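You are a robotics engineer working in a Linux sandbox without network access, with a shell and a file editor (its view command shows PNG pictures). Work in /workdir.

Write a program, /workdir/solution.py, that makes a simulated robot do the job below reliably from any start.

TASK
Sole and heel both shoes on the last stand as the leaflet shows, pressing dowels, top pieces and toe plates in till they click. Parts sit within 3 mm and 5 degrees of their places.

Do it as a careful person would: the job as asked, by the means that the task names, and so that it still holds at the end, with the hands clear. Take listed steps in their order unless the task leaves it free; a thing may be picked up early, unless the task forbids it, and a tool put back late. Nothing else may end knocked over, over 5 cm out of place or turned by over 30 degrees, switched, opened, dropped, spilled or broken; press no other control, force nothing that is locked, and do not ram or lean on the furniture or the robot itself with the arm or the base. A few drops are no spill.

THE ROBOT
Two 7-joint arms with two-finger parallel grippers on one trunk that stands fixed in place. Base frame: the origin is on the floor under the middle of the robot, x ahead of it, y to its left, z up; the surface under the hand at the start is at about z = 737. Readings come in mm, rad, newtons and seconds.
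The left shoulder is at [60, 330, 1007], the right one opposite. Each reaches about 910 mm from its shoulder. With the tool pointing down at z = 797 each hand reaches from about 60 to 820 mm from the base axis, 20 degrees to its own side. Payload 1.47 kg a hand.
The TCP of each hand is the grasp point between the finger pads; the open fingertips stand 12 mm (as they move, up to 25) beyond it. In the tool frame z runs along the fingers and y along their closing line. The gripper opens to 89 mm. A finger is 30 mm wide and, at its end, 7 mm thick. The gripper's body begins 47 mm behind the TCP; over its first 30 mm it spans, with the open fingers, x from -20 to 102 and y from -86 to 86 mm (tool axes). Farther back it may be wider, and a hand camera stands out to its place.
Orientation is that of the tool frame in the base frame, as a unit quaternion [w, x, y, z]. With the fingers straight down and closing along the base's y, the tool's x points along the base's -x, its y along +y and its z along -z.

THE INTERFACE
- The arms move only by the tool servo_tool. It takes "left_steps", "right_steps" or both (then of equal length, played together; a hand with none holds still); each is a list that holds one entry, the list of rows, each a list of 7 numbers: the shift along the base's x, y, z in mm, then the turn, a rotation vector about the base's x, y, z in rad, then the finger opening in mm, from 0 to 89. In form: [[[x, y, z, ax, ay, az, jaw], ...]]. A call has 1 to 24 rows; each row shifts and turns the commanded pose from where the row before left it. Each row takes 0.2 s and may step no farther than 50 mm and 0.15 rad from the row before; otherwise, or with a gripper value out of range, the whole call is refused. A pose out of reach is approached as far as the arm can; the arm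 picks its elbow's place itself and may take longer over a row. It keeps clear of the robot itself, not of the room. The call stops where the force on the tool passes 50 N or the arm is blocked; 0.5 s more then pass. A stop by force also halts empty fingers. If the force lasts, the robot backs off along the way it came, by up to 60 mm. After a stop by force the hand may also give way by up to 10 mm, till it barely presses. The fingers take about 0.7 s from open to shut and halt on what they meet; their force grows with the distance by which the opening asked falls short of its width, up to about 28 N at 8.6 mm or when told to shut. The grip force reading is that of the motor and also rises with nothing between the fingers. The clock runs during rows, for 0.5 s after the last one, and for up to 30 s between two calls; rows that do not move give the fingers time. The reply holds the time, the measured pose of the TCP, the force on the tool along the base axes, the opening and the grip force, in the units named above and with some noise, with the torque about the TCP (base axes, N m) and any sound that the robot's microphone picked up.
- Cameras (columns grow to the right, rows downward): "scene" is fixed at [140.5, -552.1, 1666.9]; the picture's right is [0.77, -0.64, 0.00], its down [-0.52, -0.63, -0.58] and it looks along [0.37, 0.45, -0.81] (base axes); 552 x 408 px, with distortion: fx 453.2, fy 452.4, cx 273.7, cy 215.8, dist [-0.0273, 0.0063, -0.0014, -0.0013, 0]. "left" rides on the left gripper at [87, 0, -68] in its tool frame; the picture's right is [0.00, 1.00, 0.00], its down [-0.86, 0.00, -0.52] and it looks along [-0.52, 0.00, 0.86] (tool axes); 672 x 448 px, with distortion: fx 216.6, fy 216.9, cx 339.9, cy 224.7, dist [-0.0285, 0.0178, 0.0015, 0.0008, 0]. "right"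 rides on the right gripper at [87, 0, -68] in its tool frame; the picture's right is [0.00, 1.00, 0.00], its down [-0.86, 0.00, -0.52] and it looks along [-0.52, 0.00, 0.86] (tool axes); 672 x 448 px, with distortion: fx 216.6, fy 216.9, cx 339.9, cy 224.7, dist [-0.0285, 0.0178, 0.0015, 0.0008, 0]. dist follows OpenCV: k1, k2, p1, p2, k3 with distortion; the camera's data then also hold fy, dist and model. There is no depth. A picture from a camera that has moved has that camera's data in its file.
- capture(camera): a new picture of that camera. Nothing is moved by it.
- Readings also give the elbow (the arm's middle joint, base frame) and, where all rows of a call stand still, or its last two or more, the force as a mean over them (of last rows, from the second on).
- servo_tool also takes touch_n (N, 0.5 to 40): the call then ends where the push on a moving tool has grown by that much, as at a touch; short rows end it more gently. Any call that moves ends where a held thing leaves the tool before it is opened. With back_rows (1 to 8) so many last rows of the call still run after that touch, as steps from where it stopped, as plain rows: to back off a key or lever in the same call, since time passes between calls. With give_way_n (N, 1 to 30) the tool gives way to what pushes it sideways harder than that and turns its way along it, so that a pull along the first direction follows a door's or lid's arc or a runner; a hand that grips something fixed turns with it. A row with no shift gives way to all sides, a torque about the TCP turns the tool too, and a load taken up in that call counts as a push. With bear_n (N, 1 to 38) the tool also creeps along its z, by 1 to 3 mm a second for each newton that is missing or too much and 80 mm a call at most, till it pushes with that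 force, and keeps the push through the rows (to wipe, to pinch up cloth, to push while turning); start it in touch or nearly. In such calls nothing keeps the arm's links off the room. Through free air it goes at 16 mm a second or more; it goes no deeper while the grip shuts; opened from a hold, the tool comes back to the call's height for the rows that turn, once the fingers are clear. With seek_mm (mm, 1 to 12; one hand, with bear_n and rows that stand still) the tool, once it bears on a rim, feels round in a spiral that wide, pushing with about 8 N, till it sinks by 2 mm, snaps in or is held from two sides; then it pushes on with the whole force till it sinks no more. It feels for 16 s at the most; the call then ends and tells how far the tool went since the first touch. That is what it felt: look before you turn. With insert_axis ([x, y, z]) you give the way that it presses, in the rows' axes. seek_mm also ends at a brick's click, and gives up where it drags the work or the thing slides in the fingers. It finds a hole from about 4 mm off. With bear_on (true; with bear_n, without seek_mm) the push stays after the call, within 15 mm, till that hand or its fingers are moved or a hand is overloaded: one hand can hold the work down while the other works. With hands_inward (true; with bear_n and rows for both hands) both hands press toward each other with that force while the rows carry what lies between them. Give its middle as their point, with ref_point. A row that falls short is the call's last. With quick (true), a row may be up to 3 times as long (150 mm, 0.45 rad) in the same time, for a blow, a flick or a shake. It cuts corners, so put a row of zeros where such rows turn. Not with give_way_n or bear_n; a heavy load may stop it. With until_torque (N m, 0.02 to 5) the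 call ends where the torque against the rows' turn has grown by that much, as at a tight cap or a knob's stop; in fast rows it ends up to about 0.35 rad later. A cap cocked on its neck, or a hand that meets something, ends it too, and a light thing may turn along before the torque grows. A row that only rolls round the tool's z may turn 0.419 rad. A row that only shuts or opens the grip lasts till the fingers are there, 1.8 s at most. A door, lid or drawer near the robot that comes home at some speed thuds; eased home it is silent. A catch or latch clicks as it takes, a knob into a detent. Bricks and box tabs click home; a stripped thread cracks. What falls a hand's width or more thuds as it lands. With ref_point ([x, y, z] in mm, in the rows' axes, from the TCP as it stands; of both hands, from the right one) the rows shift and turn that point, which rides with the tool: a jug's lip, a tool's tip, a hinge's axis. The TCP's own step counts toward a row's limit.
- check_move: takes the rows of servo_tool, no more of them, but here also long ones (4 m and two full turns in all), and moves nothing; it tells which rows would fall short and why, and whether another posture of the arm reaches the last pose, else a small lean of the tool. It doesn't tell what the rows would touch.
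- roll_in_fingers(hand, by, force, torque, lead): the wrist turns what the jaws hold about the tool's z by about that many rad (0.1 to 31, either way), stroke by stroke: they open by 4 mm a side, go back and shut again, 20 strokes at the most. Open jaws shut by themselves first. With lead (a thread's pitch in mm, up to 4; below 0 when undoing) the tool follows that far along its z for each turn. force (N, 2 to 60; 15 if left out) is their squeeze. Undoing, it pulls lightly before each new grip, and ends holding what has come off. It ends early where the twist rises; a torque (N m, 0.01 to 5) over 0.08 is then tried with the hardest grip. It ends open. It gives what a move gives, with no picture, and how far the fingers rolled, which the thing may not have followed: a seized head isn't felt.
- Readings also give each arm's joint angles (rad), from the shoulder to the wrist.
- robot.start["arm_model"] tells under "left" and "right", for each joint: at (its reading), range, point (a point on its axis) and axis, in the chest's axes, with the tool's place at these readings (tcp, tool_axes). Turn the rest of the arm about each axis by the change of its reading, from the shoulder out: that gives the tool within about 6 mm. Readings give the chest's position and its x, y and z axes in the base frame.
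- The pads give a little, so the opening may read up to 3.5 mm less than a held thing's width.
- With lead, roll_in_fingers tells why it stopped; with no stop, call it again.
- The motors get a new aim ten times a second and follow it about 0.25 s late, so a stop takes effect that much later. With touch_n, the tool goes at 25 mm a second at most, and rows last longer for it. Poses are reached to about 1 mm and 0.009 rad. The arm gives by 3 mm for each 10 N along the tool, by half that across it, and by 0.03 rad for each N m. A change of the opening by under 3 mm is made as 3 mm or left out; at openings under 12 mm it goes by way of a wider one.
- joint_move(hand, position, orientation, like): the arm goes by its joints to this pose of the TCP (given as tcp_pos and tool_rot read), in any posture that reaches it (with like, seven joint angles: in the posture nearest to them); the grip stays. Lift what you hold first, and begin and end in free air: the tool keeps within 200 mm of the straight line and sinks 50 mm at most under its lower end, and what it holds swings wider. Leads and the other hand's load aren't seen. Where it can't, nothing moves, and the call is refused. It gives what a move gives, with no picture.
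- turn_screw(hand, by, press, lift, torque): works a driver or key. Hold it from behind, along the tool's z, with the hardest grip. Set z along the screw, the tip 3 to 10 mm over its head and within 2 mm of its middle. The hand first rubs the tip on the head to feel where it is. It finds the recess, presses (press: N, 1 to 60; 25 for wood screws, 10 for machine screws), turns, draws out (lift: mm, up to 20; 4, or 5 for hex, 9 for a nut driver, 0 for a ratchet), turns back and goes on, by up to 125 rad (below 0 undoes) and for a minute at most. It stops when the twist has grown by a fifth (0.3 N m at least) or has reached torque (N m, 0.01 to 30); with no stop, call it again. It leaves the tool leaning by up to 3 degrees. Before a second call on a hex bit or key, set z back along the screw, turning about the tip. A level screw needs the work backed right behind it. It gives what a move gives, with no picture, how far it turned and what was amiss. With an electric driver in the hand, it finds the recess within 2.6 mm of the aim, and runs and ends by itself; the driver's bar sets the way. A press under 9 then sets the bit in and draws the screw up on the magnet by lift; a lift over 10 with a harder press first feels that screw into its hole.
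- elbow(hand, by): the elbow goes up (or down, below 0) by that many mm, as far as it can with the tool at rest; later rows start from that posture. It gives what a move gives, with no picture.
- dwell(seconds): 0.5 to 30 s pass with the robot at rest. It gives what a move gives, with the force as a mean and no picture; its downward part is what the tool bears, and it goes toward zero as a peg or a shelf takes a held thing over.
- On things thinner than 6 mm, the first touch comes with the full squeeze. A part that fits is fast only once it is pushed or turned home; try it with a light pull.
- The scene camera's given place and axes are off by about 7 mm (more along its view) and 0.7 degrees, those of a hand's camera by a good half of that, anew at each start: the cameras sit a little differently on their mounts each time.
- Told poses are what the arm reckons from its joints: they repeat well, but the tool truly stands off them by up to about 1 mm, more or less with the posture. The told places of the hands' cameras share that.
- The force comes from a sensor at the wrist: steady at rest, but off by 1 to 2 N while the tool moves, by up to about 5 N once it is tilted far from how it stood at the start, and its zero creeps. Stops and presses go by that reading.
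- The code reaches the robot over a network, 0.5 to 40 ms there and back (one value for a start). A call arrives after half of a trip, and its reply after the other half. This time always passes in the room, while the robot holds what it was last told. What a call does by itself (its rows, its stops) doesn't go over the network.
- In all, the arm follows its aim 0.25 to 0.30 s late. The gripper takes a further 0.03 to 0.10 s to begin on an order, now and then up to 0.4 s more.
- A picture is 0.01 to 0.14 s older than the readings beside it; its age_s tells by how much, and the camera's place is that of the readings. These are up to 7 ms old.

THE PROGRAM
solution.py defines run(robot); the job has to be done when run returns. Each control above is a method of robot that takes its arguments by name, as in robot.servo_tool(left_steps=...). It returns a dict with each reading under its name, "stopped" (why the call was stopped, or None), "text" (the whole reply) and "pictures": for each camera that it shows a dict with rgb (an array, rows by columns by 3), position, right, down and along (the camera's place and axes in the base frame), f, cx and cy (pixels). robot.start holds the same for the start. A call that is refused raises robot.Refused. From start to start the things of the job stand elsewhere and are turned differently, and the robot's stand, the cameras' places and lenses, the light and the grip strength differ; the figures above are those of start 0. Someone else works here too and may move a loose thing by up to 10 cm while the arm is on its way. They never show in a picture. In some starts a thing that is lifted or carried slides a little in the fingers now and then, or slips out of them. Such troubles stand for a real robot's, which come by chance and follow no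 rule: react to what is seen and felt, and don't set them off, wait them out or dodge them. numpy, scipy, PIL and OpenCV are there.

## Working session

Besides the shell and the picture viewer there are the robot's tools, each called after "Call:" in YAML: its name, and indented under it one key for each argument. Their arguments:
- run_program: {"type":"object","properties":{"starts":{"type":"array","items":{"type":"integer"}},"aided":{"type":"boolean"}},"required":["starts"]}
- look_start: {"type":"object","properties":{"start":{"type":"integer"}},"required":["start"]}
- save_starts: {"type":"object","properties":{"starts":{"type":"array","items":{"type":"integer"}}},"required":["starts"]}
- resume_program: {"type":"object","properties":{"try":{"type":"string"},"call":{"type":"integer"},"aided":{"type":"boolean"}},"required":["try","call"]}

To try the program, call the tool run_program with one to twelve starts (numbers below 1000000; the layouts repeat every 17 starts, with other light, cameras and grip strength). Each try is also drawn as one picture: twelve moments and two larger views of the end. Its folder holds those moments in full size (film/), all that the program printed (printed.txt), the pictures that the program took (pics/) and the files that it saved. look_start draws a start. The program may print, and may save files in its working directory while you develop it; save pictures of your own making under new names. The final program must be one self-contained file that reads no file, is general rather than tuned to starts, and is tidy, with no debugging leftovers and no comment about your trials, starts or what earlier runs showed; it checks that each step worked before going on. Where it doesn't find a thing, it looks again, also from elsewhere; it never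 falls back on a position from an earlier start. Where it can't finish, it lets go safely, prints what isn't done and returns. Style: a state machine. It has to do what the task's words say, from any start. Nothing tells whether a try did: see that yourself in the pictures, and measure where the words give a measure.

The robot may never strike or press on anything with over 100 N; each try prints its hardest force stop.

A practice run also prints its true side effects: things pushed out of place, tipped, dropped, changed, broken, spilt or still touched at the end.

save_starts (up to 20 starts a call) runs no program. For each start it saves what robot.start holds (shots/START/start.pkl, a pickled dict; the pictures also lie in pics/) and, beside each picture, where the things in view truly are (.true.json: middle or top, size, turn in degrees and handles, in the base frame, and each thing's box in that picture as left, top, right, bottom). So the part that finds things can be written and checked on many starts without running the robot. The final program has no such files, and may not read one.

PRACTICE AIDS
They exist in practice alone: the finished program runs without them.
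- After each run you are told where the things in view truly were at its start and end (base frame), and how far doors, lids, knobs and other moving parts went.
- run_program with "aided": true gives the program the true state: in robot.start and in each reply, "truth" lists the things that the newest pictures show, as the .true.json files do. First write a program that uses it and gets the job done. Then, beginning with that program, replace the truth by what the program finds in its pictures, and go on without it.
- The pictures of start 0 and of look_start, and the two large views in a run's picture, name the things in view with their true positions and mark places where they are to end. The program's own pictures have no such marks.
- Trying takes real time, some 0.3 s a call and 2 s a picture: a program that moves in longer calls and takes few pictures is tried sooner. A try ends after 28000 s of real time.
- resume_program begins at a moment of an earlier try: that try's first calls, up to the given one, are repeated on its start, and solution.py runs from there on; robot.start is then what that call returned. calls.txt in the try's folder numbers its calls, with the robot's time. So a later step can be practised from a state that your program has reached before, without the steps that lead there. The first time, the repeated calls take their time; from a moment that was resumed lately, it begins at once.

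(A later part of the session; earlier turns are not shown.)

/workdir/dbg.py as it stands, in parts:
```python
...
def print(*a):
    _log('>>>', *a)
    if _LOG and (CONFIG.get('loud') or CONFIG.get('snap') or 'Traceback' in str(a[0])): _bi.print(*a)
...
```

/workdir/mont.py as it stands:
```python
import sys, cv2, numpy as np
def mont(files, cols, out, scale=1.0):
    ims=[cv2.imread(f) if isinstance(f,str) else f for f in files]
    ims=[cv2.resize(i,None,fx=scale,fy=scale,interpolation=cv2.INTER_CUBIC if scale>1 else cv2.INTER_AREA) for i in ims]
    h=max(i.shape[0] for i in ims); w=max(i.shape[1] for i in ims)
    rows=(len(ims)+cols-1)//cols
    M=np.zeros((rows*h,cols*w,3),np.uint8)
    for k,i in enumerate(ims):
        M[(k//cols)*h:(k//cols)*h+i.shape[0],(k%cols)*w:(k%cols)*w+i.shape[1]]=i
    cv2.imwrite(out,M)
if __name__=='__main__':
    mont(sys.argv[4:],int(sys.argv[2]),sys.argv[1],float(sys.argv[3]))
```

```bash
cd /workdir && sed -n '1148,1200p' runs/069_start113/log.txt | grep -v "^  fit" | cut -c1-220
```

```text
== insert [16] top piece left call 528 real 1446
   #529 t1091 l 5 [  0.9    1.55 -13.13] j52 {'touch_n': 6} -> [358.4, 32.2, 909.2] F [-0.4, -1.0, -1.1] o 64.0 g 27.4 q567 [ 43.  -5.   2. 133.  -0.  52. -48.] E0/1/377  
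   #530 t1093 l 8 [ 0.   0.  -7.5] j52 {'touch_n': 4} -> [358.5, 32.1, 903.8] F [-0.4, -0.9, 1.2] o 64.0 g 27.7 q567 [ 43.  -5.   2. 133.   0.  52. -48.] E0/1/374  
>>> short top piece 1.4
== release [16] top piece left call 530 real 1453
   #531 t1096 l 8 [0. 0. 0.] j77  -> [357.9, 32.3, 902.4] F [-0.3, -1.0, -1.1] o 76.8 g 0.2 q567 [ 43.  -4.   2. 133.   0.  51. -48.] E0/1/373  
   #532 t1098 l 4 [ 0.  0. 22.] j77  -> [358.4, 32.1, 924.4] F [-0.5, -1.0, -1.1] o 76.8 g 0.0 q567 [ 43.  -6.   2. 131.   0.  55. -48.] E0/1/383  
== inspect [16] top piece left call 532 real 1458
   view 90 left
>>> seen 0.9 [-0.41 -0.32  0.9 ] [ 0.02 -0.03  0.78]
== press [16] top piece left call 533 real 1459
   #534 t1099 l 5 [0.11 0.42 1.79] j0  -> [358.2, 32.3, 926.4] F [-0.5, -0.9, -0.9] o 0.0 g 22.6 q567 [ 43.  -6.   2. 131.   0.  56. -49.] E0/1/384  
   #535 t1102 l 11 [  0.25   0.18 -20.17] j0 {'touch_n': 4} -> [358.5, 32.1, 913.6] F [-0.6, -1.0, -0.5] o 0.0 g 22.1 q567 [ 43.  -5.   2. 132.   0.  53. -49.] E0/1/379 stopped in row 10 (left hand): the force on the too
>>> before 1.4
   #536 t1104 l 10 [0. 0. 0.] j0 {'bear_n': 14, 'give_way_n': 1} -> [358.3, 32.0, 913.2] F [0.1, -1.8, 12.9] o 0.0 g 21.6 q567 [ 43.  -6.   2. 133.   0.  53. -49.] E0/2/376  
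   #537 t1107 l 10 [0. 0. 0.] j0 {'bear_n': 26, 'give_way_n': 1} -> [357.7, 32.5, 911.9] F [-0.9, -0.7, 25.2] o 0.0 g 21.7 q567 [ 43.  -6.   2. 133.   0.  52. -49.] E0/1/374  {'heard': 'snap'}
>>> pressed 1 26 -0.3
   #538 t1108 l 2 [ 4.6 -4.6 32.2] j0  -> [358.2, 32.5, 927.0] F [-0.1, -0.9, -1.2] o 0.0 g 22.7 q567 [ 43.  -6.   2. 130.   0.  56. -49.] E0/2/387  
== next_step [16] top piece left call 538 real 1476
== find [17] top piece right call 538 real 1476
== plan [17] top piece right call 538 real 1476
   #539 t1113 l 23 [ 12.  407.5 100. ] j0  -> [368.7, 439.9, 1025.3] F [-0.6, -1.4, -0.6] o 0.0 g 22.4 q567 [  4. -32. -19. 135. -10.  75. -10.] E-13/62/365  
   #540 t1114 l elbow   {'hand': 'left', 'by': 15.346183369102846} -> [369.0, 440.1, 1025.6] F [-0.2, -0.8, -0.7] o 0.0 g 22.2 q567 [  1. -31. -17. 135.  -8.  75. -11.] E-12/54/365  
   #541 t1115 l elbow   {'hand': 'left', 'by': 14.26866604914403} -> [369.1, 440.0, 1025.7] F [-0.4, -1.2, -0.8] o 0.0 g 22.4 q567 [  1. -31. -17. 135.  -8.  75. -11.] E-12/53/365  
   #542 t1116 l elbow   {'hand': 'left', 'by': 14.28888694960824} -> [369.1, 440.0, 1025.7] F [-0.4, -1.0, -0.9] o 0.0 g 22.7 q567 [  1. -31. -17. 135.  -8.  75. -11.] E-12/53/365  
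== approach [17] top piece right call 542 real 1484
  plan right cost 106 w64.0 (False, 0, 24, 0) pick [ 311.3  -396.31  775.49] yaw -91.4 tilt 156.0 put [351.42 -86.13 909.83] yaw -93.3 tilt 156.0
>>> HOLD r 106 64 (0, 0, 24, 0) 
   #543 t1120 r 17 [ -83.     56.36 -182.58] j77  -> [287.6, -383.8, 844.6] F [-0.2, -0.3, 0.1] o 76.8 g 0.1 q567 [-18. -28. -13. 165.  18.  56.  50.] E-6/33/219  
   view 91 right
   #545 t1122 r 7 [ 23.74 -19.6  -49.71] j77  -> [312.4, -403.4, 795.2] F [-0.2, -0.2, 0.0] o 76.8 g 0.0 q567 [-14. -11. -17. 161.  27.  44.  40.] E-3/16/237  
   view 92 right
== grasp [17] top piece right call 546 real 1492
   #547 t1124 r 6 [ -0.24   8.28 -18.23] j77 {'touch_n': 5} -> [311.5, -395.6, 776.8] F [-0.3, -0.3, 0.0] o 76.8 g 0.1 q567 [-12.  -7. -16. 162.  31.  41.  37.] E-2/10/233  
   #548 t1126 r 8 [0. 0. 0.] j52  -> [311.6, -395.9, 777.3] F [0.1, -0.7, 0.8] o 61.6 g 22.5 q567 [-12.  -7. -16. 162.  31.  41.  37.] E-2/10/233  
   #549 t1128 r 5 [-0.14 -0.78 30.45] j52  -> [311.3, -395.8, 807.1] F [-0.3, -0.2, -0.5] o 61.6 g 22.1 q567 [-14. -14. -16. 162.  25.  46.  43.] E-4/20/235  
== carry [17] top piece right call 549 real 1500
   #550 t1133 r 24 [ 40.39 309.16 119.98] j52  -> [352.0, -87.0, 926.9] F [-0.4, -0.2, -0.5] o 61.6 g 22.3 q567 [  5. -26.  25. 151.  45.  48.  93.] E12/58/282  
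   #551 t1134 r elbow   {'hand': 'right', 'by': 15.291908560589945} -> [352.0, -87.0, 926.9] F [-0.4, -0.4, -0.5] o 61.6 g 22.9 q567 [ 10. -25.  21. 151.  42.  46.  95.] E9/47/281  
== align [17] top piece right call 551 real 1510
   view 93 right
```

```bash
cd /workdir && cat > unused.py <<'E'
import ast,collections,re
src=open('solution.py').read()
t=ast.parse(src)
words=collections.Counter()
for n in ast.walk(t):
    if isinstance(n,ast.Name) and isinstance(n.ctx,ast.Load): words[n.id]+=1
    if isinstance(n,ast.Attribute) and isinstance(n.ctx,ast.Load): words[n.attr]+=1
for n in ast.walk(t):
    if isinstance(n,(ast.FunctionDef,ast.ClassDef)) and not words[n.name] and not n.name.startswith('__'): print('def',n.name,n.lineno)
    if isinstance(n,ast.Name) and isinstance(n.ctx,ast.Store) and not words[n.id] and n.id!='_': print('var',n.id,n.lineno)
    if isinstance(n,ast.Attribute) and isinstance(n.ctx,ast.Store) and not words[n.attr]: print('attr',n.attr,n.lineno)
    if isinstance(n,(ast.Import,ast.ImportFrom)):
        for a in n.names:
            if not words[(a.asname or a.name).split('.')[0]]: print('import',a.name)
for f in ast.walk(t):
    if isinstance(f,ast.FunctionDef):
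        loads={n.id for n in ast.walk(f) if isinstance(n,ast.Name) and isinstance(n.ctx,ast.Load)}
        for n in ast.walk(f):
            if isinstance(n,ast.Name) and isinstance(n.ctx,ast.Store) and n.id not in loads and n.id!='_': print('local',f.name,n.id,n.lineno)
        for a in f.args.args:
            if a.arg not in loads and a.arg!='self': print('arg',f.name,a.arg)
E
python3 unused.py; grep -n -i "start [0-9]\|trial\|earlier run\|practice\|tuned\|debug\|TODO" solution.py
```

```text
(no output)
```

Call:
run_program:
  starts: [122,123,124,125,126,127,128,129,130,131,132,133]

```text
start 122: the program ran to its end; ended at 1206 s after 595 calls; force stops 2, the hardest at 57 N; side effects: none; picture: runs/070_start122/film.png
truly, at the start (base frame, mm): steel shank middle [498.0, -411.0, 767.0], turned 8.0 degrees; cork filler middle [555.0, -340.0, 767.0], turned 8.0 degrees; leather sole middle [527.0, -155.0, 775.0], turned 8.0 degrees; dark heel lift middle [441.0, -268.0, 768.0], turned 8.0 degrees; pale heel lift middle [639.0, -240.0, 768.0], turned 8.0 degrees; dark heel lift middle [540.0, -254.0, 768.0], turned 8.0 degrees; steel shank middle [419.0, 462.0, 767.0], turned 20.0 degrees; cork filler middle [504.0, 426.0, 767.0], turned 20.0 degrees; leather sole middle [567.0, 250.0, 775.0], turned 20.0 degrees; dark heel lift middle [437.0, 309.0, 768.0], turned 20.0 degrees; pale heel lift middle [625.0, 378.0, 768.0], turned 20.0 degrees; dark heel lift middle [531.0, 344.0, 768.0], turned 20.0 degrees; heel dowel middle [589.0, -396.0, 776.0], turned 8.0 degrees; heel dowel middle [633.0, -390.0, 776.0], turned 8.0 degrees; rubber top piece middle [453.0, -355.0, 769.0], turned 8.0 degrees; toe plate middle [444.0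, -495.0, 755.0], turned 111.0 degrees
truly, at the end (base frame, mm): leather sole middle [511.0, -34.0, 881.0], turned 7.0 degrees; dark heel lift middle [424.0, -45.0, 891.0], turned 7.0 degrees; pale heel lift middle [424.0, -45.0, 885.0], turned 7.0 degrees; leather sole middle [496.0, 84.0, 881.0], turned 7.0 degrees; toe plate middle [619.0, -26.0, 887.0], turned 6.0 degrees; toe plate middle [604.0, 101.0, 887.0], turned 6.0 degrees; wax tin middle [441.0, -602.0, 761.0], turned -83.0 degrees; parts board middle [529.0, 351.0, 764.0], turned -70.0 degrees; cream jar middle [490.0, -676.0, 771.0], turned -83.0 degrees; parts board middle [542.0, -262.0, 764.0], turned -82.0 degrees; dauber middle [447.0, -737.0, 786.0], turned -83.0 degrees; edge dye bottle middle [493.0, -787.0, 785.0], turned -83.0 degrees
Setback: the toe plate is not where it was

start 123: the program ran to its end; ended at 1196 s after 586 calls; force stops 0; side effects: none; picture: runs/070_start123/film.png
truly, at the start (base frame, mm): steel shank middle [409.0, -442.0, 765.0], turned -7.0 degrees; cork filler middle [484.0, -387.0, 765.0], turned -7.0 degrees; leather sole middle [503.0, -201.0, 773.0], turned -7.0 degrees; dark heel lift middle [391.0, -289.0, 766.0], turned -7.0 degrees; pale heel lift middle [590.0, -312.0, 766.0], turned -7.0 degrees; dark heel lift middle [490.0, -301.0, 766.0], turned -7.0 degrees; steel shank middle [511.0, 400.0, 765.0], turned -18.0 degrees; cork filler middle [556.0, 320.0, 765.0], turned -18.0 degrees; leather sole middle [497.0, 142.0, 773.0], turned -18.0 degrees; dark heel lift middle [431.0, 268.0, 766.0], turned -18.0 degrees; pale heel lift middle [621.0, 208.0, 766.0], turned -18.0 degrees; dark heel lift middle [526.0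, 238.0, 766.0], turned -18.0 degrees; heel dowel middle [501.0, -451.0, 774.0], turned -7.0 degrees; heel dowel middle [546.0, -456.0, 774.0], turned -7.0 degrees; rubber top piece middle [381.0, -376.0, 767.0], turned -7.0 degrees; toe plate middle [423.0, -528.0, 753.0], turned -116.0 degrees
truly, at the end (base frame, mm): leather sole middle [506.0, -85.0, 879.0], turned 2.0 degrees; dark heel lift middle [418.0, -88.0, 889.0], turned 2.0 degrees; pale heel lift middle [418.0, -88.0, 883.0], turned 2.0 degrees; dark heel lift middle [418.0, -88.0, 877.0], turned 2.0 degrees; leather sole middle [503.0, 34.0, 879.0], turned 1.0 degrees; dark heel lift middle [415.0, 32.0, 889.0], turned 2.0 degrees; pale heel lift middle [415.0, 32.0, 883.0], turned 2.0 degrees; dark heel lift middle [415.0, 32.0, 877.0], turned 1.0 degrees; rubber top piece middle [418.0, -88.0, 897.0], turned 1.0 degrees; toe plate middle [614.0, -86.0, 885.0], turned 0.0 degrees; rubber top piece middle [415.0, 32.0, 897.0], turned 1.0 degrees; toe plate middle [611.0, 42.0, 885.0], turned 1.0 degrees; parts board middle [491.0, -309.0, 761.0], turned -97.0 degrees; wax tin middle [386.0, -644.0, 758.0], turned -88.0 degrees; parts board middle [530.0, 245.0, 761.0], turned -108.0 degrees; cream jar middle [428.0, -723.0, 769.0], turned -88.0 degrees
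Setback: the grip has missed
Setback: stopped in row 17 (right hand): the held thing left the tool; the commanded pose is now the measured one

start 124: the program ran to its end; ended at 1519 s after 688 calls; force stops 2, the hardest at 62 N; side effects: none; picture: runs/070_start124/film.png
truly, at the start (base frame, mm): steel shank middle [484.0, -445.0, 759.0], turned 5.0 degrees; cork filler middle [545.0, -377.0, 759.0], turned 5.0 degrees; leather sole middle [527.0, -190.0, 767.0], turned 5.0 degrees; dark heel lift middle [435.0, -299.0, 760.0], turned 5.0 degrees; pale heel lift middle [634.0, -281.0, 760.0], turned 5.0 degrees; dark heel lift middle [534.0, -290.0, 760.0], turned 5.0 degrees; steel shank middle [564.0, 448.0, 759.0], turned -10.0 degrees; cork filler middle [619.0, 374.0, 759.0], turned -10.0 degrees; leather sole middle [749.0, 155.0, 760.0], turned -179.0 degrees; dark heel lift middle [502.0, 307.0, 760.0], turned -10.0 degrees; pale heel lift middle [699.0, 271.0, 760.0], turned -10.0 degrees; dark heel lift middle [600.0, 289.0, 760.0], turned -10.0 degrees; heel dowel middle [576.0, -435.0, 768.0], turned 5.0 degrees; heel dowel middle [621.0, -431.0, 768.0], turned 5.0 degrees; rubber top piece middle [442.0, -387.0, 761.0], turned 5.0 degrees; toe plate middle [543.0, -504.0, 747.0], turned 148.0 degrees
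truly, at the end (base frame, mm): leather sole middle [557.0, -79.0, 873.0], turned 0.0 degrees; dark heel lift middle [470.0, -79.0, 883.0], turned 0.0 degrees; pale heel lift middle [470.0, -79.0, 877.0], turned 0.0 degrees; dark heel lift middle [469.0, -79.0, 871.0], turned 0.0 degrees; leather sole middle [557.0, 40.0, 873.0], turned 0.0 degrees; dark heel lift middle [470.0, 40.0, 883.0], turned 0.0 degrees; pale heel lift middle [470.0, 41.0, 877.0], turned 0.0 degrees; dark heel lift middle [470.0, 41.0, 871.0], turned 0.0 degrees; rubber top piece middle [469.0, -79.0, 891.0], turned 0.0 degrees; toe plate middle [665.0, -84.0, 879.0], turned 1.0 degrees; rubber top piece middle [469.0, 41.0, 891.0], turned 0.0 degrees; toe plate middle [666.0, 44.0, 879.0], turned -1.0 degrees; wax tin middle [419.0, -634.0, 752.0], turned -90.0 degrees; parts board middle [536.0, -298.0, 755.0], turned -85.0 degrees; cream jar middle [459.0, -714.0, 763.0], turned -90.0 degrees; parts board middle [603.0, 297.0, 755.0], turned -100.0 degrees
Setback: stopped in row 12 (left hand): the held thing left the tool; the commanded pose is now the measured one
Setback: the cork filler is not where it was
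Setback: the dark lift is not where it was

start 125: the program ran to its end; ended at 1276 s after 594 calls; force stops 1, the hardest at 57 N; side effects: none; picture: runs/070_start125/film.png
truly, at the start (base frame, mm): steel shank middle [598.0, -314.0, 768.0], turned 1.0 degrees; cork filler middle [664.0, -249.0, 768.0], turned 1.0 degrees; leather sole middle [657.0, -62.0, 776.0], turned 1.0 degrees; dark heel lift middle [558.0, -164.0, 769.0], turned 1.0 degrees; pale heel lift middle [758.0, -160.0, 769.0], turned 1.0 degrees; dark heel lift middle [658.0, -162.0, 769.0], turned 1.0 degrees; steel shank middle [531.0, 533.0, 768.0], turned 9.0 degrees; cork filler middle [608.0, 481.0, 768.0], turned 9.0 degrees; leather sole middle [636.0, 296.0, 776.0], turned 9.0 degrees; dark heel lift middle [520.0, 379.0, 769.0], turned 9.0 degrees; pale heel lift middle [717.0, 411.0, 769.0], turned 9.0 degrees; dark heel lift middle [619.0, 395.0, 769.0], turned 9.0 degrees; heel dowel middle [690.0, -310.0, 777.0], turned 1.0 degrees; heel dowel middle [735.0, -309.0, 777.0], turned 1.0 degrees; rubber top piece middle [560.0, -252.0, 770.0], turned 1.0 degrees; toe plate middle [818.0, 100.0, 756.0], turned 81.0 degrees
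truly, at the end (base frame, mm): leather sole middle [651.0, 56.0, 882.0], turned 6.0 degrees; dark heel lift middle [564.0, 47.0, 880.0], turned 6.0 degrees; pale heel lift middle [564.0, 47.0, 886.0], turned 5.0 degrees; dark heel lift middle [564.0, 47.0, 892.0], turned 5.0 degrees; leather sole middle [640.0, 175.0, 882.0], turned 5.0 degrees; dark heel lift middle [552.0, 167.0, 880.0], turned 5.0 degrees; pale heel lift middle [553.0, 167.0, 886.0], turned 5.0 degrees; dark heel lift middle [553.0, 167.0, 892.0], turned 5.0 degrees; rubber top piece middle [564.0, 47.0, 900.0], turned 6.0 degrees; toe plate middle [760.0, 62.0, 888.0], turned 5.0 degrees; rubber top piece middle [552.0, 167.0, 900.0], turned 5.0 degrees; toe plate middle [748.0, 189.0, 888.0], turned 6.0 degrees; wax tin middle [570.0, -510.0, 761.0], turned -85.0 degrees; parts board middle [619.0, 403.0, 764.0], turned -81.0 degrees; dauber middle [572.0, -645.0, 787.0], turned -85.0 degrees; cream jar middle [617.0, -585.0, 772.0], turned -85.0 degrees
Setback: the hand has met something

start 126: the program ran to its end; ended at 1244 s after 594 calls; force stops 0; side effects: none; picture: runs/070_start126/film.png
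truly, at the start (base frame, mm): steel shank middle [382.0, -426.0, 755.0], turned 0.0 degrees; cork filler middle [449.0, -363.0, 755.0], turned 0.0 degrees; leather sole middle [446.0, -176.0, 763.0], turned 0.0 degrees; dark heel lift middle [346.0, -276.0, 756.0], turned 0.0 degrees; pale heel lift middle [546.0, -275.0, 756.0], turned 0.0 degrees; dark heel lift middle [446.0, -276.0, 756.0], turned 0.0 degrees; steel shank middle [454.0, 428.0, 755.0], turned -4.0 degrees; cork filler middle [517.0, 361.0, 755.0], turned -4.0 degrees; leather sole middle [502.0, 174.0, 763.0], turned -4.0 degrees; dark heel lift middle [408.0, 281.0, 756.0], turned -4.0 degrees; pale heel lift middle [607.0, 268.0, 756.0], turned -4.0 degrees; dark heel lift middle [508.0, 274.0, 756.0], turned -4.0 degrees; heel dowel middle [475.0, -424.0, 764.0], turned 0.0 degrees; heel dowel middle [520.0, -423.0, 764.0], turned 0.0 degrees; rubber top piece middle [346.0, -364.0, 757.0], turned 0.0 degrees; toe plate middle [608.0, -221.0, 743.0], turned 23.0 degrees
truly, at the end (base frame, mm): leather sole middle [461.0, -47.0, 869.0], turned 3.0 degrees; dark heel lift middle [374.0, -51.0, 879.0], turned 3.0 degrees; pale heel lift middle [373.0, -51.0, 873.0], turned 3.0 degrees; dark heel lift middle [373.0, -50.0, 867.0], turned 3.0 degrees; leather sole middle [455.0, 73.0, 869.0], turned 3.0 degrees; dark heel lift middle [367.0, 69.0, 879.0], turned 2.0 degrees; pale heel lift middle [367.0, 69.0, 873.0], turned 2.0 degrees; dark heel lift middle [367.0, 69.0, 867.0], turned 3.0 degrees; rubber top piece middle [373.0, -51.0, 887.0], turned 3.0 degrees; toe plate middle [569.0, -46.0, 875.0], turned 3.0 degrees; rubber top piece middle [367.0, 69.0, 887.0], turned 0.0 degrees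; toe plate middle [563.0, 82.0, 875.0], turned 3.0 degrees; wax tin middle [352.0, -608.0, 748.0], turned -87.0 degrees; parts board middle [447.0, -284.0, 751.0], turned -90.0 degrees; parts board middle [509.0, 282.0, 751.0], turned -94.0 degrees; cream jar middle [396.0, -686.0, 759.0], turned -87.0 degrees
Setback: the grip has missed
Setback: stopped in row 4 (left hand): the held thing left the tool; the commanded pose is now the measured one

start 127: the program ran to its end; ended at 1652 s after 765 calls; force stops 2, the hardest at 50 N; side effects: none; picture: runs/070_start127/film.png
truly, at the start (base frame, mm): steel shank middle [563.0, -386.0, 757.0], turned -2.0 degrees; cork filler middle [633.0, -326.0, 757.0], turned -2.0 degrees; leather sole middle [637.0, -139.0, 766.0], turned -2.0 degrees; dark heel lift middle [533.0, -235.0, 759.0], turned -2.0 degrees; pale heel lift middle [732.0, -242.0, 759.0], turned -2.0 degrees; dark heel lift middle [632.0, -239.0, 759.0], turned -2.0 degrees; steel shank middle [473.0, 486.0, 757.0], turned 15.0 degrees; cork filler middle [555.0, 443.0, 757.0], turned 15.0 degrees; leather sole middle [792.0, 203.0, 743.0], turned 77.0 degrees; dark heel lift middle [478.0, 332.0, 759.0], turned 15.0 degrees; pale heel lift middle [671.0, 384.0, 759.0], turned 15.0 degrees; dark heel lift middle [574.0, 358.0, 759.0], turned 15.0 degrees; heel dowel middle [656.0, -388.0, 767.0], turned -2.0 degrees; heel dowel middle [701.0, -389.0, 767.0], turned -2.0 degrees; rubber top piece middle [529.0, -323.0, 760.0], turned -2.0 degrees; toe plate middle [769.0, -348.0, 755.0], turned -140.0 degrees
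truly, at the end (base frame, mm): leather sole middle [613.0, 19.0, 872.0], turned 5.0 degrees; dark heel lift middle [525.0, 10.0, 870.0], turned 5.0 degrees; pale heel lift middle [526.0, 10.0, 876.0], turned 5.0 degrees; dark heel lift middle [525.0, 10.0, 882.0], turned 5.0 degrees; leather sole middle [601.0, 138.0, 872.0], turned 5.0 degrees; dark heel lift middle [514.0, 130.0, 870.0], turned 5.0 degrees; pale heel lift middle [514.0, 130.0, 876.0], turned 5.0 degrees; dark heel lift middle [514.0, 130.0, 882.0], turned 5.0 degrees; rubber top piece middle [525.0, 10.0, 889.0], turned 6.0 degrees; toe plate middle [721.0, 25.0, 878.0], turned 5.0 degrees; rubber top piece middle [514.0, 129.0, 889.0], turned 5.0 degrees; toe plate middle [709.0, 152.0, 878.0], turned 7.0 degrees; wax tin middle [531.0, -547.0, 751.0], turned -85.0 degrees; parts board middle [573.0, 366.0, 754.0], turned -75.0 degrees; cream jar middle [579.0, -623.0, 762.0], turned -85.0 degrees; dauber middle [534.0, -682.0, 777.0], turned -85.0 degrees
Setback: the toe plate is not where it was
Setback: the toe plate sits askew

start 128: the program ran to its end; ended at 1168 s after 590 calls; force stops 1, the hardest at 51 N; side effects: none; picture: runs/070_start128/film.png
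truly, at the start (base frame, mm): steel shank middle [458.0, -362.0, 760.0], turned -7.0 degrees; cork filler middle [532.0, -308.0, 760.0], turned -7.0 degrees; leather sole middle [553.0, -122.0, 768.0], turned -7.0 degrees; dark heel lift middle [440.0, -209.0, 761.0], turned -7.0 degrees; pale heel lift middle [639.0, -233.0, 761.0], turned -7.0 degrees; dark heel lift middle [539.0, -221.0, 761.0], turned -7.0 degrees; steel shank middle [675.0, 456.0, 760.0], turned -23.0 degrees; cork filler middle [712.0, 372.0, 760.0], turned -23.0 degrees; leather sole middle [637.0, 201.0, 768.0], turned -23.0 degrees; dark heel lift middle [583.0, 332.0, 761.0], turned -23.0 degrees; pale heel lift middle [767.0, 255.0, 761.0], turned -23.0 degrees; dark heel lift middle [675.0, 293.0, 761.0], turned -23.0 degrees; heel dowel middle [550.0, -372.0, 769.0], turned -7.0 degrees; heel dowel middle [594.0, -377.0, 769.0], turned -7.0 degrees; rubber top piece middle [429.0, -296.0, 762.0], turned -7.0 degrees; toe plate middle [546.0, -466.0, 748.0], turned -5.0 degrees
truly, at the end (base frame, mm): leather sole middle [570.0, -17.0, 874.0], turned -5.0 degrees; dark heel lift middle [483.0, -10.0, 884.0], turned -5.0 degrees; pale heel lift middle [483.0, -10.0, 878.0], turned -5.0 degrees; dark heel lift middle [483.0, -10.0, 872.0], turned -5.0 degrees; leather sole middle [580.0, 103.0, 874.0], turned -5.0 degrees; dark heel lift middle [493.0, 110.0, 884.0], turned -5.0 degrees; pale heel lift middle [493.0, 110.0, 878.0], turned -5.0 degrees; dark heel lift middle [493.0, 110.0, 872.0], turned -5.0 degrees; rubber top piece middle [483.0, -9.0, 892.0], turned -5.0 degrees; toe plate middle [678.0, -29.0, 880.0], turned -4.0 degrees; rubber top piece middle [492.0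, 110.0, 892.0], turned -4.0 degrees; toe plate middle [688.0, 98.0, 880.0], turned -5.0 degrees; wax tin middle [391.0, -559.0, 753.0], turned -95.0 degrees; cream jar middle [425.0, -642.0, 764.0], turned -95.0 degrees; dauber middle [371.0, -693.0, 779.0], turned -95.0 degrees; parts board middle [539.0, -229.0, 756.0], turned -97.0 degrees

start 129: the program ran to its end; ended at 1310 s after 619 calls; force stops 1, the hardest at 63 N; side effects: none; picture: runs/070_start129/film.png
truly, at the start (base frame, mm): steel shank middle [585.0, -346.0, 759.0], turned 6.0 degrees; cork filler middle [646.0, -276.0, 759.0], turned 6.0 degrees; leather sole middle [625.0, -90.0, 767.0], turned 6.0 degrees; dark heel lift middle [534.0, -200.0, 760.0], turned 6.0 degrees; pale heel lift middle [733.0, -180.0, 760.0], turned 6.0 degrees; dark heel lift middle [634.0, -190.0, 760.0], turned 6.0 degrees; steel shank middle [531.0, 525.0, 759.0], turned 14.0 degrees; cork filler middle [612.0, 480.0, 759.0], turned 14.0 degrees; leather sole middle [656.0, 298.0, 767.0], turned 14.0 degrees; dark heel lift middle [533.0, 371.0, 760.0], turned 14.0 degrees; pale heel lift middle [727.0, 420.0, 760.0], turned 14.0 degrees; dark heel lift middle [630.0, 395.0, 760.0], turned 14.0 degrees; heel dowel middle [677.0, -335.0, 768.0], turned 6.0 degrees; heel dowel middle [722.0, -330.0, 768.0], turned 6.0 degrees; rubber top piece middle [543.0, -288.0, 761.0], turned 6.0 degrees; toe plate middle [633.0, -398.0, 747.0], turned -17.0 degrees
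truly, at the end (base frame, mm): leather sole middle [634.0, 29.0, 873.0], turned 5.0 degrees; dark heel lift middle [546.0, 21.0, 883.0], turned 5.0 degrees; pale heel lift middle [546.0, 21.0, 877.0], turned 5.0 degrees; dark heel lift middle [546.0, 21.0, 871.0], turned 5.0 degrees; leather sole middle [624.0, 148.0, 873.0], turned 5.0 degrees; dark heel lift middle [536.0, 141.0, 871.0], turned 5.0 degrees; pale heel lift middle [536.0, 141.0, 877.0], turned 5.0 degrees; dark heel lift middle [536.0, 141.0, 883.0], turned 5.0 degrees; rubber top piece middle [546.0, 21.0, 891.0], turned 5.0 degrees; toe plate middle [742.0, 34.0, 879.0], turned 4.0 degrees; rubber top piece middle [536.0, 141.0, 891.0], turned 4.0 degrees; toe plate middle [731.0, 161.0, 879.0], turned 5.0 degrees; wax tin middle [546.0, -536.0, 752.0], turned -85.0 degrees; cream jar middle [593.0, -612.0, 763.0], turned -85.0 degrees; parts board middle [629.0, 403.0, 755.0], turned -76.0 degrees; dauber middle [547.0, -671.0, 778.0], turned -85.0 degrees
Setback: the toe plate is not where it was
Setback: the toe plate does not lie as it seemed to
Setback: the toe plate does not lie as it seemed to

start 130: the program ran to its end; ended at 1115 s after 542 calls; force stops 2, the hardest at 56 N; side effects: none; picture: runs/070_start130/film.png
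truly, at the start (base frame, mm): steel shank middle [347.0, -461.0, 763.0], turned -2.0 degrees; cork filler middle [416.0, -400.0, 763.0], turned -2.0 degrees; leather sole middle [419.0, -213.0, 771.0], turned -2.0 degrees; dark heel lift middle [315.0, -310.0, 764.0], turned -2.0 degrees; pale heel lift middle [515.0, -316.0, 764.0], turned -2.0 degrees; dark heel lift middle [415.0, -313.0, 764.0], turned -2.0 degrees; steel shank middle [537.0, 383.0, 763.0], turned -11.0 degrees; cork filler middle [591.0, 309.0, 763.0], turned -11.0 degrees; leather sole middle [553.0, 126.0, 771.0], turned -11.0 degrees; dark heel lift middle [473.0, 243.0, 764.0], turned -11.0 degrees; pale heel lift middle [669.0, 205.0, 764.0], turned -11.0 degrees; dark heel lift middle [571.0, 224.0, 764.0], turned -11.0 degrees; heel dowel middle [439.0, -462.0, 772.0], turned -2.0 degrees; heel dowel middle [484.0, -463.0, 772.0], turned -2.0 degrees; rubber top piece middle [312.0, -398.0, 765.0], turned -2.0 degrees; toe plate middle [580.0, -249.0, 751.0], turned 140.0 degrees
truly, at the end (base frame, mm): leather sole middle [439.0, -93.0, 877.0], turned -3.0 degrees; dark heel lift middle [351.0, -88.0, 887.0], turned -3.0 degrees; pale heel lift middle [351.0, -88.0, 881.0], turned -3.0 degrees; dark heel lift middle [351.0, -88.0, 875.0], turned -3.0 degrees; leather sole middle [446.0, 27.0, 877.0], turned -3.0 degrees; dark heel lift middle [359.0, 32.0, 875.0], turned -3.0 degrees; pale heel lift middle [359.0, 32.0, 881.0], turned -4.0 degrees; dark heel lift middle [359.0, 32.0, 887.0], turned -3.0 degrees; rubber top piece middle [351.0, -88.0, 895.0], turned -4.0 degrees; toe plate middle [547.0, -104.0, 883.0], turned -3.0 degrees; rubber top piece middle [358.0,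 32.0, 895.0], turned -4.0 degrees; toe plate middle [555.0, 24.0, 883.0], turned -4.0 degrees; parts board middle [416.0, -321.0, 760.0], turned -92.0 degrees; wax tin middle [272.0, -639.0, 757.0], turned -93.0 degrees; cream jar middle [307.0, -722.0, 767.0], turned -93.0 degrees; leaflet middle [711.0, -384.0, 876.0], turned -95.0 degrees

start 131: the program ran to its end; ended at 1180 s after 601 calls; force stops 1, the hardest at 50 N; side effects: none; picture: runs/070_start131/film.png
truly, at the start (base frame, mm): steel shank middle [358.0, -574.0, 769.0], turned -2.0 degrees; cork filler middle [428.0, -514.0, 769.0], turned -2.0 degrees; leather sole middle [434.0, -327.0, 777.0], turned -2.0 degrees; dark heel lift middle [328.0, -423.0, 770.0], turned -2.0 degrees; pale heel lift middle [528.0, -431.0, 770.0], turned -2.0 degrees; dark heel lift middle [428.0, -427.0, 770.0], turned -2.0 degrees; steel shank middle [474.0, 323.0, 769.0], turned -6.0 degrees; cork filler middle [534.0, 253.0, 769.0], turned -6.0 degrees; leather sole middle [512.0, 68.0, 777.0], turned -6.0 degrees; dark heel lift middle [422.0, 178.0, 770.0], turned -6.0 degrees; pale heel lift middle [621.0, 157.0, 770.0], turned -6.0 degrees; dark heel lift middle [521.0, 168.0, 770.0], turned -6.0 degrees; heel dowel middle [451.0, -576.0, 778.0], turned -2.0 degrees; heel dowel middle [496.0, -578.0, 778.0], turned -2.0 degrees; rubber top piece middle [325.0, -511.0, 771.0], turned -2.0 degrees; toe plate middle [474.0, -635.0, 757.0], turned -30.0 degrees
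truly, at the end (base frame, mm): leather sole middle [479.0, -179.0, 883.0], turned -4.0 degrees; dark heel lift middle [391.0, -173.0, 893.0], turned -4.0 degrees; pale heel lift middle [391.0, -173.0, 887.0], turned -4.0 degrees; dark heel lift middle [391.0, -173.0, 881.0], turned -4.0 degrees; leather sole middle [486.0, -60.0, 883.0], turned -4.0 degrees; dark heel lift middle [399.0, -54.0, 893.0], turned -3.0 degrees; pale heel lift middle [399.0, -54.0, 887.0], turned -4.0 degrees; dark heel lift middle [398.0, -54.0, 881.0], turned -4.0 degrees; rubber top piece middle [391.0, -173.0, 901.0], turned -4.0 degrees; toe plate middle [587.0, -190.0, 889.0], turned -3.0 degrees; rubber top piece middle [399.0, -53.0, 901.0], turned -3.0 degrees; toe plate middle [595.0, -62.0, 889.0], turned -4.0 degrees; parts board middle [429.0, -435.0, 765.0], turned -92.0 degrees; wax tin middle [308.0, -724.0, 762.0], turned -94.0 degrees; leaflet middle [722.0, -445.0, 882.0], turned -100.0 degrees; parts board middle [523.0, 175.0, 765.0], turned -96.0 degrees
Setback: stopped in row 6 (left hand): the held thing left the tool; the commanded pose is now the measured one

start 132: the program ran to its end; ended at 1146 s after 563 calls; force stops 1, the hardest at 56 N; side effects: none; picture: runs/070_start132/film.png
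truly, at the start (base frame, mm): steel shank middle [462.0, -400.0, 762.0], turned 2.0 degrees; cork filler middle [527.0, -334.0, 762.0], turned 2.0 degrees; leather sole middle [517.0, -147.0, 770.0], turned 2.0 degrees; dark heel lift middle [420.0, -251.0, 763.0], turned 2.0 degrees; pale heel lift middle [620.0, -243.0, 763.0], turned 2.0 degrees; dark heel lift middle [520.0, -247.0, 763.0], turned 2.0 degrees; steel shank middle [475.0, 431.0, 762.0], turned -1.0 degrees; cork filler middle [542.0, 367.0, 762.0], turned -1.0 degrees; leather sole middle [536.0, 180.0, 770.0], turned -1.0 degrees; dark heel lift middle [436.0, 282.0, 763.0], turned -1.0 degrees; pale heel lift middle [636.0, 278.0, 763.0], turned -1.0 degrees; dark heel lift middle [536.0, 280.0, 763.0], turned -1.0 degrees; heel dowel middle [554.0, -394.0, 771.0], turned 2.0 degrees; heel dowel middle [599.0, -392.0, 771.0], turned 2.0 degrees; rubber top piece middle [423.0, -339.0, 764.0], turned 2.0 degrees; toe plate middle [567.0, -466.0, 750.0], turned 97.0 degrees
truly, at the end (base frame, mm): leather sole middle [534.0, -42.0, 876.0], turned 0.0 degrees; dark heel lift middle [446.0, -43.0, 886.0], turned 1.0 degrees; pale heel lift middle [446.0, -43.0, 880.0], turned 1.0 degrees; dark heel lift middle [446.0, -43.0, 874.0], turned 0.0 degrees; leather sole middle [533.0, 78.0, 876.0], turned 0.0 degrees; dark heel lift middle [446.0, 77.0, 886.0], turned 0.0 degrees; pale heel lift middle [445.0, 78.0, 880.0], turned 0.0 degrees; dark heel lift middle [445.0, 77.0, 874.0], turned 0.0 degrees; rubber top piece middle [446.0, -43.0, 894.0], turned 1.0 degrees; toe plate middle [643.0, -45.0, 882.0], turned 0.0 degrees; rubber top piece middle [445.0, 77.0, 894.0], turned 0.0 degrees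; toe plate middle [642.0, 83.0, 882.0], turned 0.0 degrees; wax tin middle [404.0, -598.0, 755.0], turned -89.0 degrees; parts board middle [538.0, 288.0, 758.0], turned -91.0 degrees; cream jar middle [445.0, -678.0, 766.0], turned -89.0 degrees; parts board middle [521.0, -255.0, 758.0], turned -88.0 degrees

start 133: the program ran to its end; ended at 1296 s after 633 calls; force stops 1, the hardest at 58 N; side effects: none; picture: runs/070_start133/film.png
truly, at the start (base frame, mm): steel shank middle [493.0, -388.0, 764.0], turned -6.0 degrees; cork filler middle [567.0, -333.0, 764.0], turned -6.0 degrees; leather sole middle [502.0, -145.0, 767.0], turned -2.0 degrees; dark heel lift middle [473.0, -235.0, 765.0], turned -6.0 degrees; pale heel lift middle [672.0, -257.0, 765.0], turned -6.0 degrees; dark heel lift middle [573.0, -246.0, 765.0], turned -6.0 degrees; steel shank middle [550.0, 473.0, 764.0], turned -8.0 degrees; cork filler middle [607.0, 401.0, 764.0], turned -8.0 degrees; leather sole middle [578.0, 216.0, 772.0], turned -8.0 degrees; dark heel lift middle [492.0, 330.0, 765.0], turned -8.0 degrees; pale heel lift middle [690.0, 301.0, 765.0], turned -8.0 degrees; dark heel lift middle [591.0, 315.0, 765.0], turned -8.0 degrees; heel dowel middle [585.0, -396.0, 773.0], turned -6.0 degrees; heel dowel middle [630.0, -401.0, 773.0], turned -6.0 degrees; rubber top piece middle [464.0, -323.0, 767.0], turned -6.0 degrees; toe plate middle [557.0, -454.0, 752.0], turned -11.0 degrees
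truly, at the end (base frame, mm): leather sole middle [582.0, -19.0, 878.0], turned -6.0 degrees; dark heel lift middle [495.0, -11.0, 876.0], turned -6.0 degrees; pale heel lift middle [495.0, -10.0, 882.0], turned -6.0 degrees; dark heel lift middle [495.0, -10.0, 888.0], turned -6.0 degrees; leather sole middle [594.0, 100.0, 878.0], turned -6.0 degrees; dark heel lift middle [507.0, 110.0, 888.0], turned -6.0 degrees; pale heel lift middle [507.0, 110.0, 882.0], turned -6.0 degrees; dark heel lift middle [507.0, 110.0, 876.0], turned -6.0 degrees; rubber top piece middle [494.0, -10.0, 896.0], turned -6.0 degrees; toe plate middle [690.0, -34.0, 884.0], turned -6.0 degrees; rubber top piece middle [506.0, 109.0, 896.0], turned -6.0 degrees; toe plate middle [702.0, 93.0, 884.0], turned -6.0 degrees; wax tin middle [392.0, -558.0, 758.0], turned -96.0 degrees; cream jar middle [424.0, -641.0, 768.0], turned -96.0 degrees; dauber middle [368.0, -691.0, 783.0], turned -96.0 degrees; parts board middle [594.0, 323.0, 761.0], turned -98.0 degrees
Setback: the toe plate is not where it was
```

```bash
cd /workdir && ls runs/070_start122 && ls runs/070_start122/pics | grep png | tail -30 | tr '\n' ' '; tail -5 runs/070_start122/calls.txt | cut -c1-300; for s in $(seq 122 133); do echo -n "$s snaps: "; grep -c -i "snap\|click" runs/070_start$s/calls.txt; done; cat runs/070_start*/printed.txt | sort | uniq -c
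```

```text
calls.txt
film
film.png
pics
printed.txt
solution.py
482_left.png 484_left.png 491_left.png 501_left.png 509_left.png 511_left.png 518_left.png 525_left.png 533_right.png 535_right.png 541_right.png 550_right.png 558_right.png 560_right.png 562_right.png 565_right.png 568_right.png 570_right.png 583_right.png 585_right.png 589_left.png 591_left.png 597_left.png 608_left.png 610_left.png 618_left.png 620_left.png 630_left.png 637_left.png 639_left.png 591 1198.5 s servo_tool
592 1203.8 s servo_tool
593 1204.6 s elbow
594 1205.5 s elbow
595 1206.4 s elbow
122 snaps: 0
123 snaps: 0
124 snaps: 0
125 snaps: 0
126 snaps: 0
127 snaps: 0
128 snaps: 0
129 snaps: 0
130 snaps: 0
131 snaps: 0
132 snaps: 0
133 snaps: 0
      1 Setback: stopped in row 12 (left hand): the held thing left the tool; the commanded pose is now the measured one
      1 Setback: stopped in row 17 (right hand): the held thing left the tool; the commanded pose is now the measured one
      1 Setback: stopped in row 4 (left hand): the held thing left the tool; the commanded pose is now the measured one
      1 Setback: stopped in row 6 (left hand): the held thing left the tool; the commanded pose is now the measured one
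      1 Setback: the cork filler is not where it was
      1 Setback: the dark lift is not where it was
      2 Setback: the grip has missed
      1 Setback: the hand has met something
      2 Setback: the toe plate does not lie as it seemed to
      4 Setback: the toe plate is not where it was
      1 Setback: the toe plate sits askew
```

View /workdir/runs/070_start122/film.png

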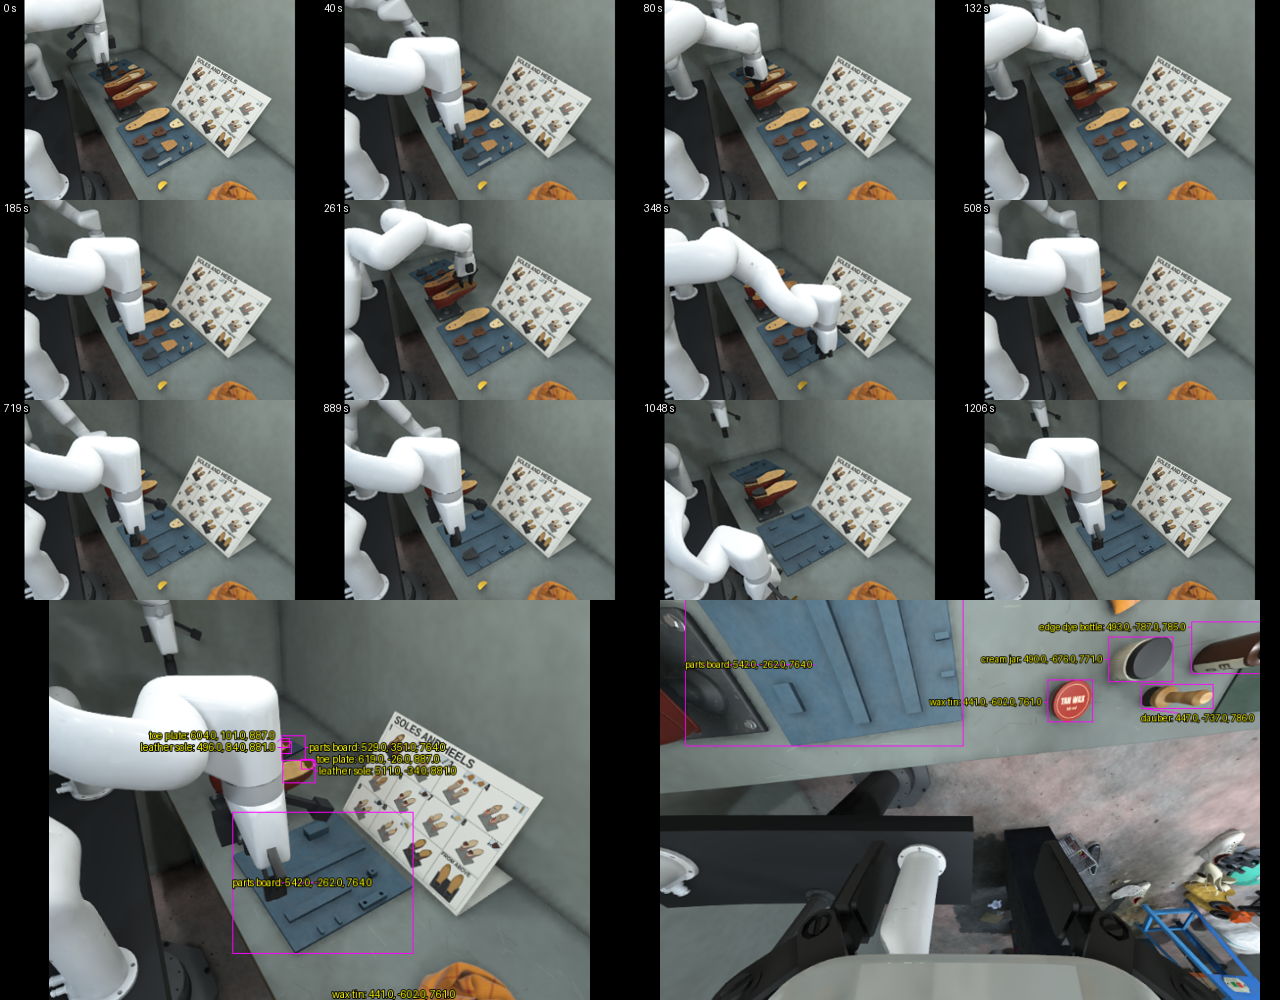

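```bash
cd /workdir && p=runs/070_start122/pics; python3 mont.py v/e122.png 2 1 $p/525_left.png $p/550_right.png $p/637_left.png $p/639_left.png; fs=""; for s in $(seq 122 133); do fs="$fs runs/070_start$s/pics/$(ls runs/070_start$s/pics | grep png | sort -n | tail -1)"; done; python3 mont.py v/e070.png 3 0.8 $fs; sed -n '1690,1760p' solution.py
```

```text
    steps = []
    for number, (right, left) in enumerate(zip(stages("right"), stages("left"))):
        steps += left + right if number % 2 else right + left
    return steps


class Job:
    """The state machine: each state is a method that returns the next state."""

    def __init__(self, robot):
        self.link = Link(robot)
        self.arms = {side: Arm(self.link, side) for side in ("left", "right")}
        self.steps = leaflet_steps()
        self.bench = self.arm = self.hold = None
        self.errand = None                # what is to be done with the part once it is gripped
        self.held = None                  # the pose of the part in the tool's axes
        self.place = None                 # where it is to be inserted, in the shoe's axes
        self.target = None                # the same in the base frame, as last seen
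        self.failures = []                # the hold of each setback in this step
        self.visited = []                 # the eye points from which its part has been looked for
        self.pressed = []                 # the arm and the tool's pose for each outer part that has clicked
        self.unsurveyed = []              # the sides of the bench that have to be looked over
        self.wary = False                 # whether the last way was barred
        self.presses = 0

    def run(self, state):
        while state:
            try:
                state = state()
            except Setback as setback:
                print("Setback:", setback)
                state = self.recover

    # -- helpers

    @property
    def step(self):
        return self.steps[0]

    @property
    def part(self):
        return self.hold.part

    @property
    def shoe(self):
        return shoe_on(self.arm.stand, self.step.side)

    @property
    def normal(self):
        return (self.shoe @ self.step.place)[:3, 2]

    @property
    def entry(self):
        """The pose down to which the part is brought in the fingers."""
        return self.shoe @ self.step.place @ frame(z=min(self.step.entry, 7) - 1)

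    @property
    def pegged(self):
        """Whether a peg leads the part to its place; the others are dropped into pockets."""
        return self.step.entry > 4

    @property
    def sideways(self):
        """Whether a dowel is held by its side."""
        return self.part.shape is DOWEL and self.hold.grip != DOWEL.grips[0]

    @property
    def soled(self):
        return any(part.shape is SOLES[self.step.side] for part in self.bench.fitted)

    def loose(self, shape):
```

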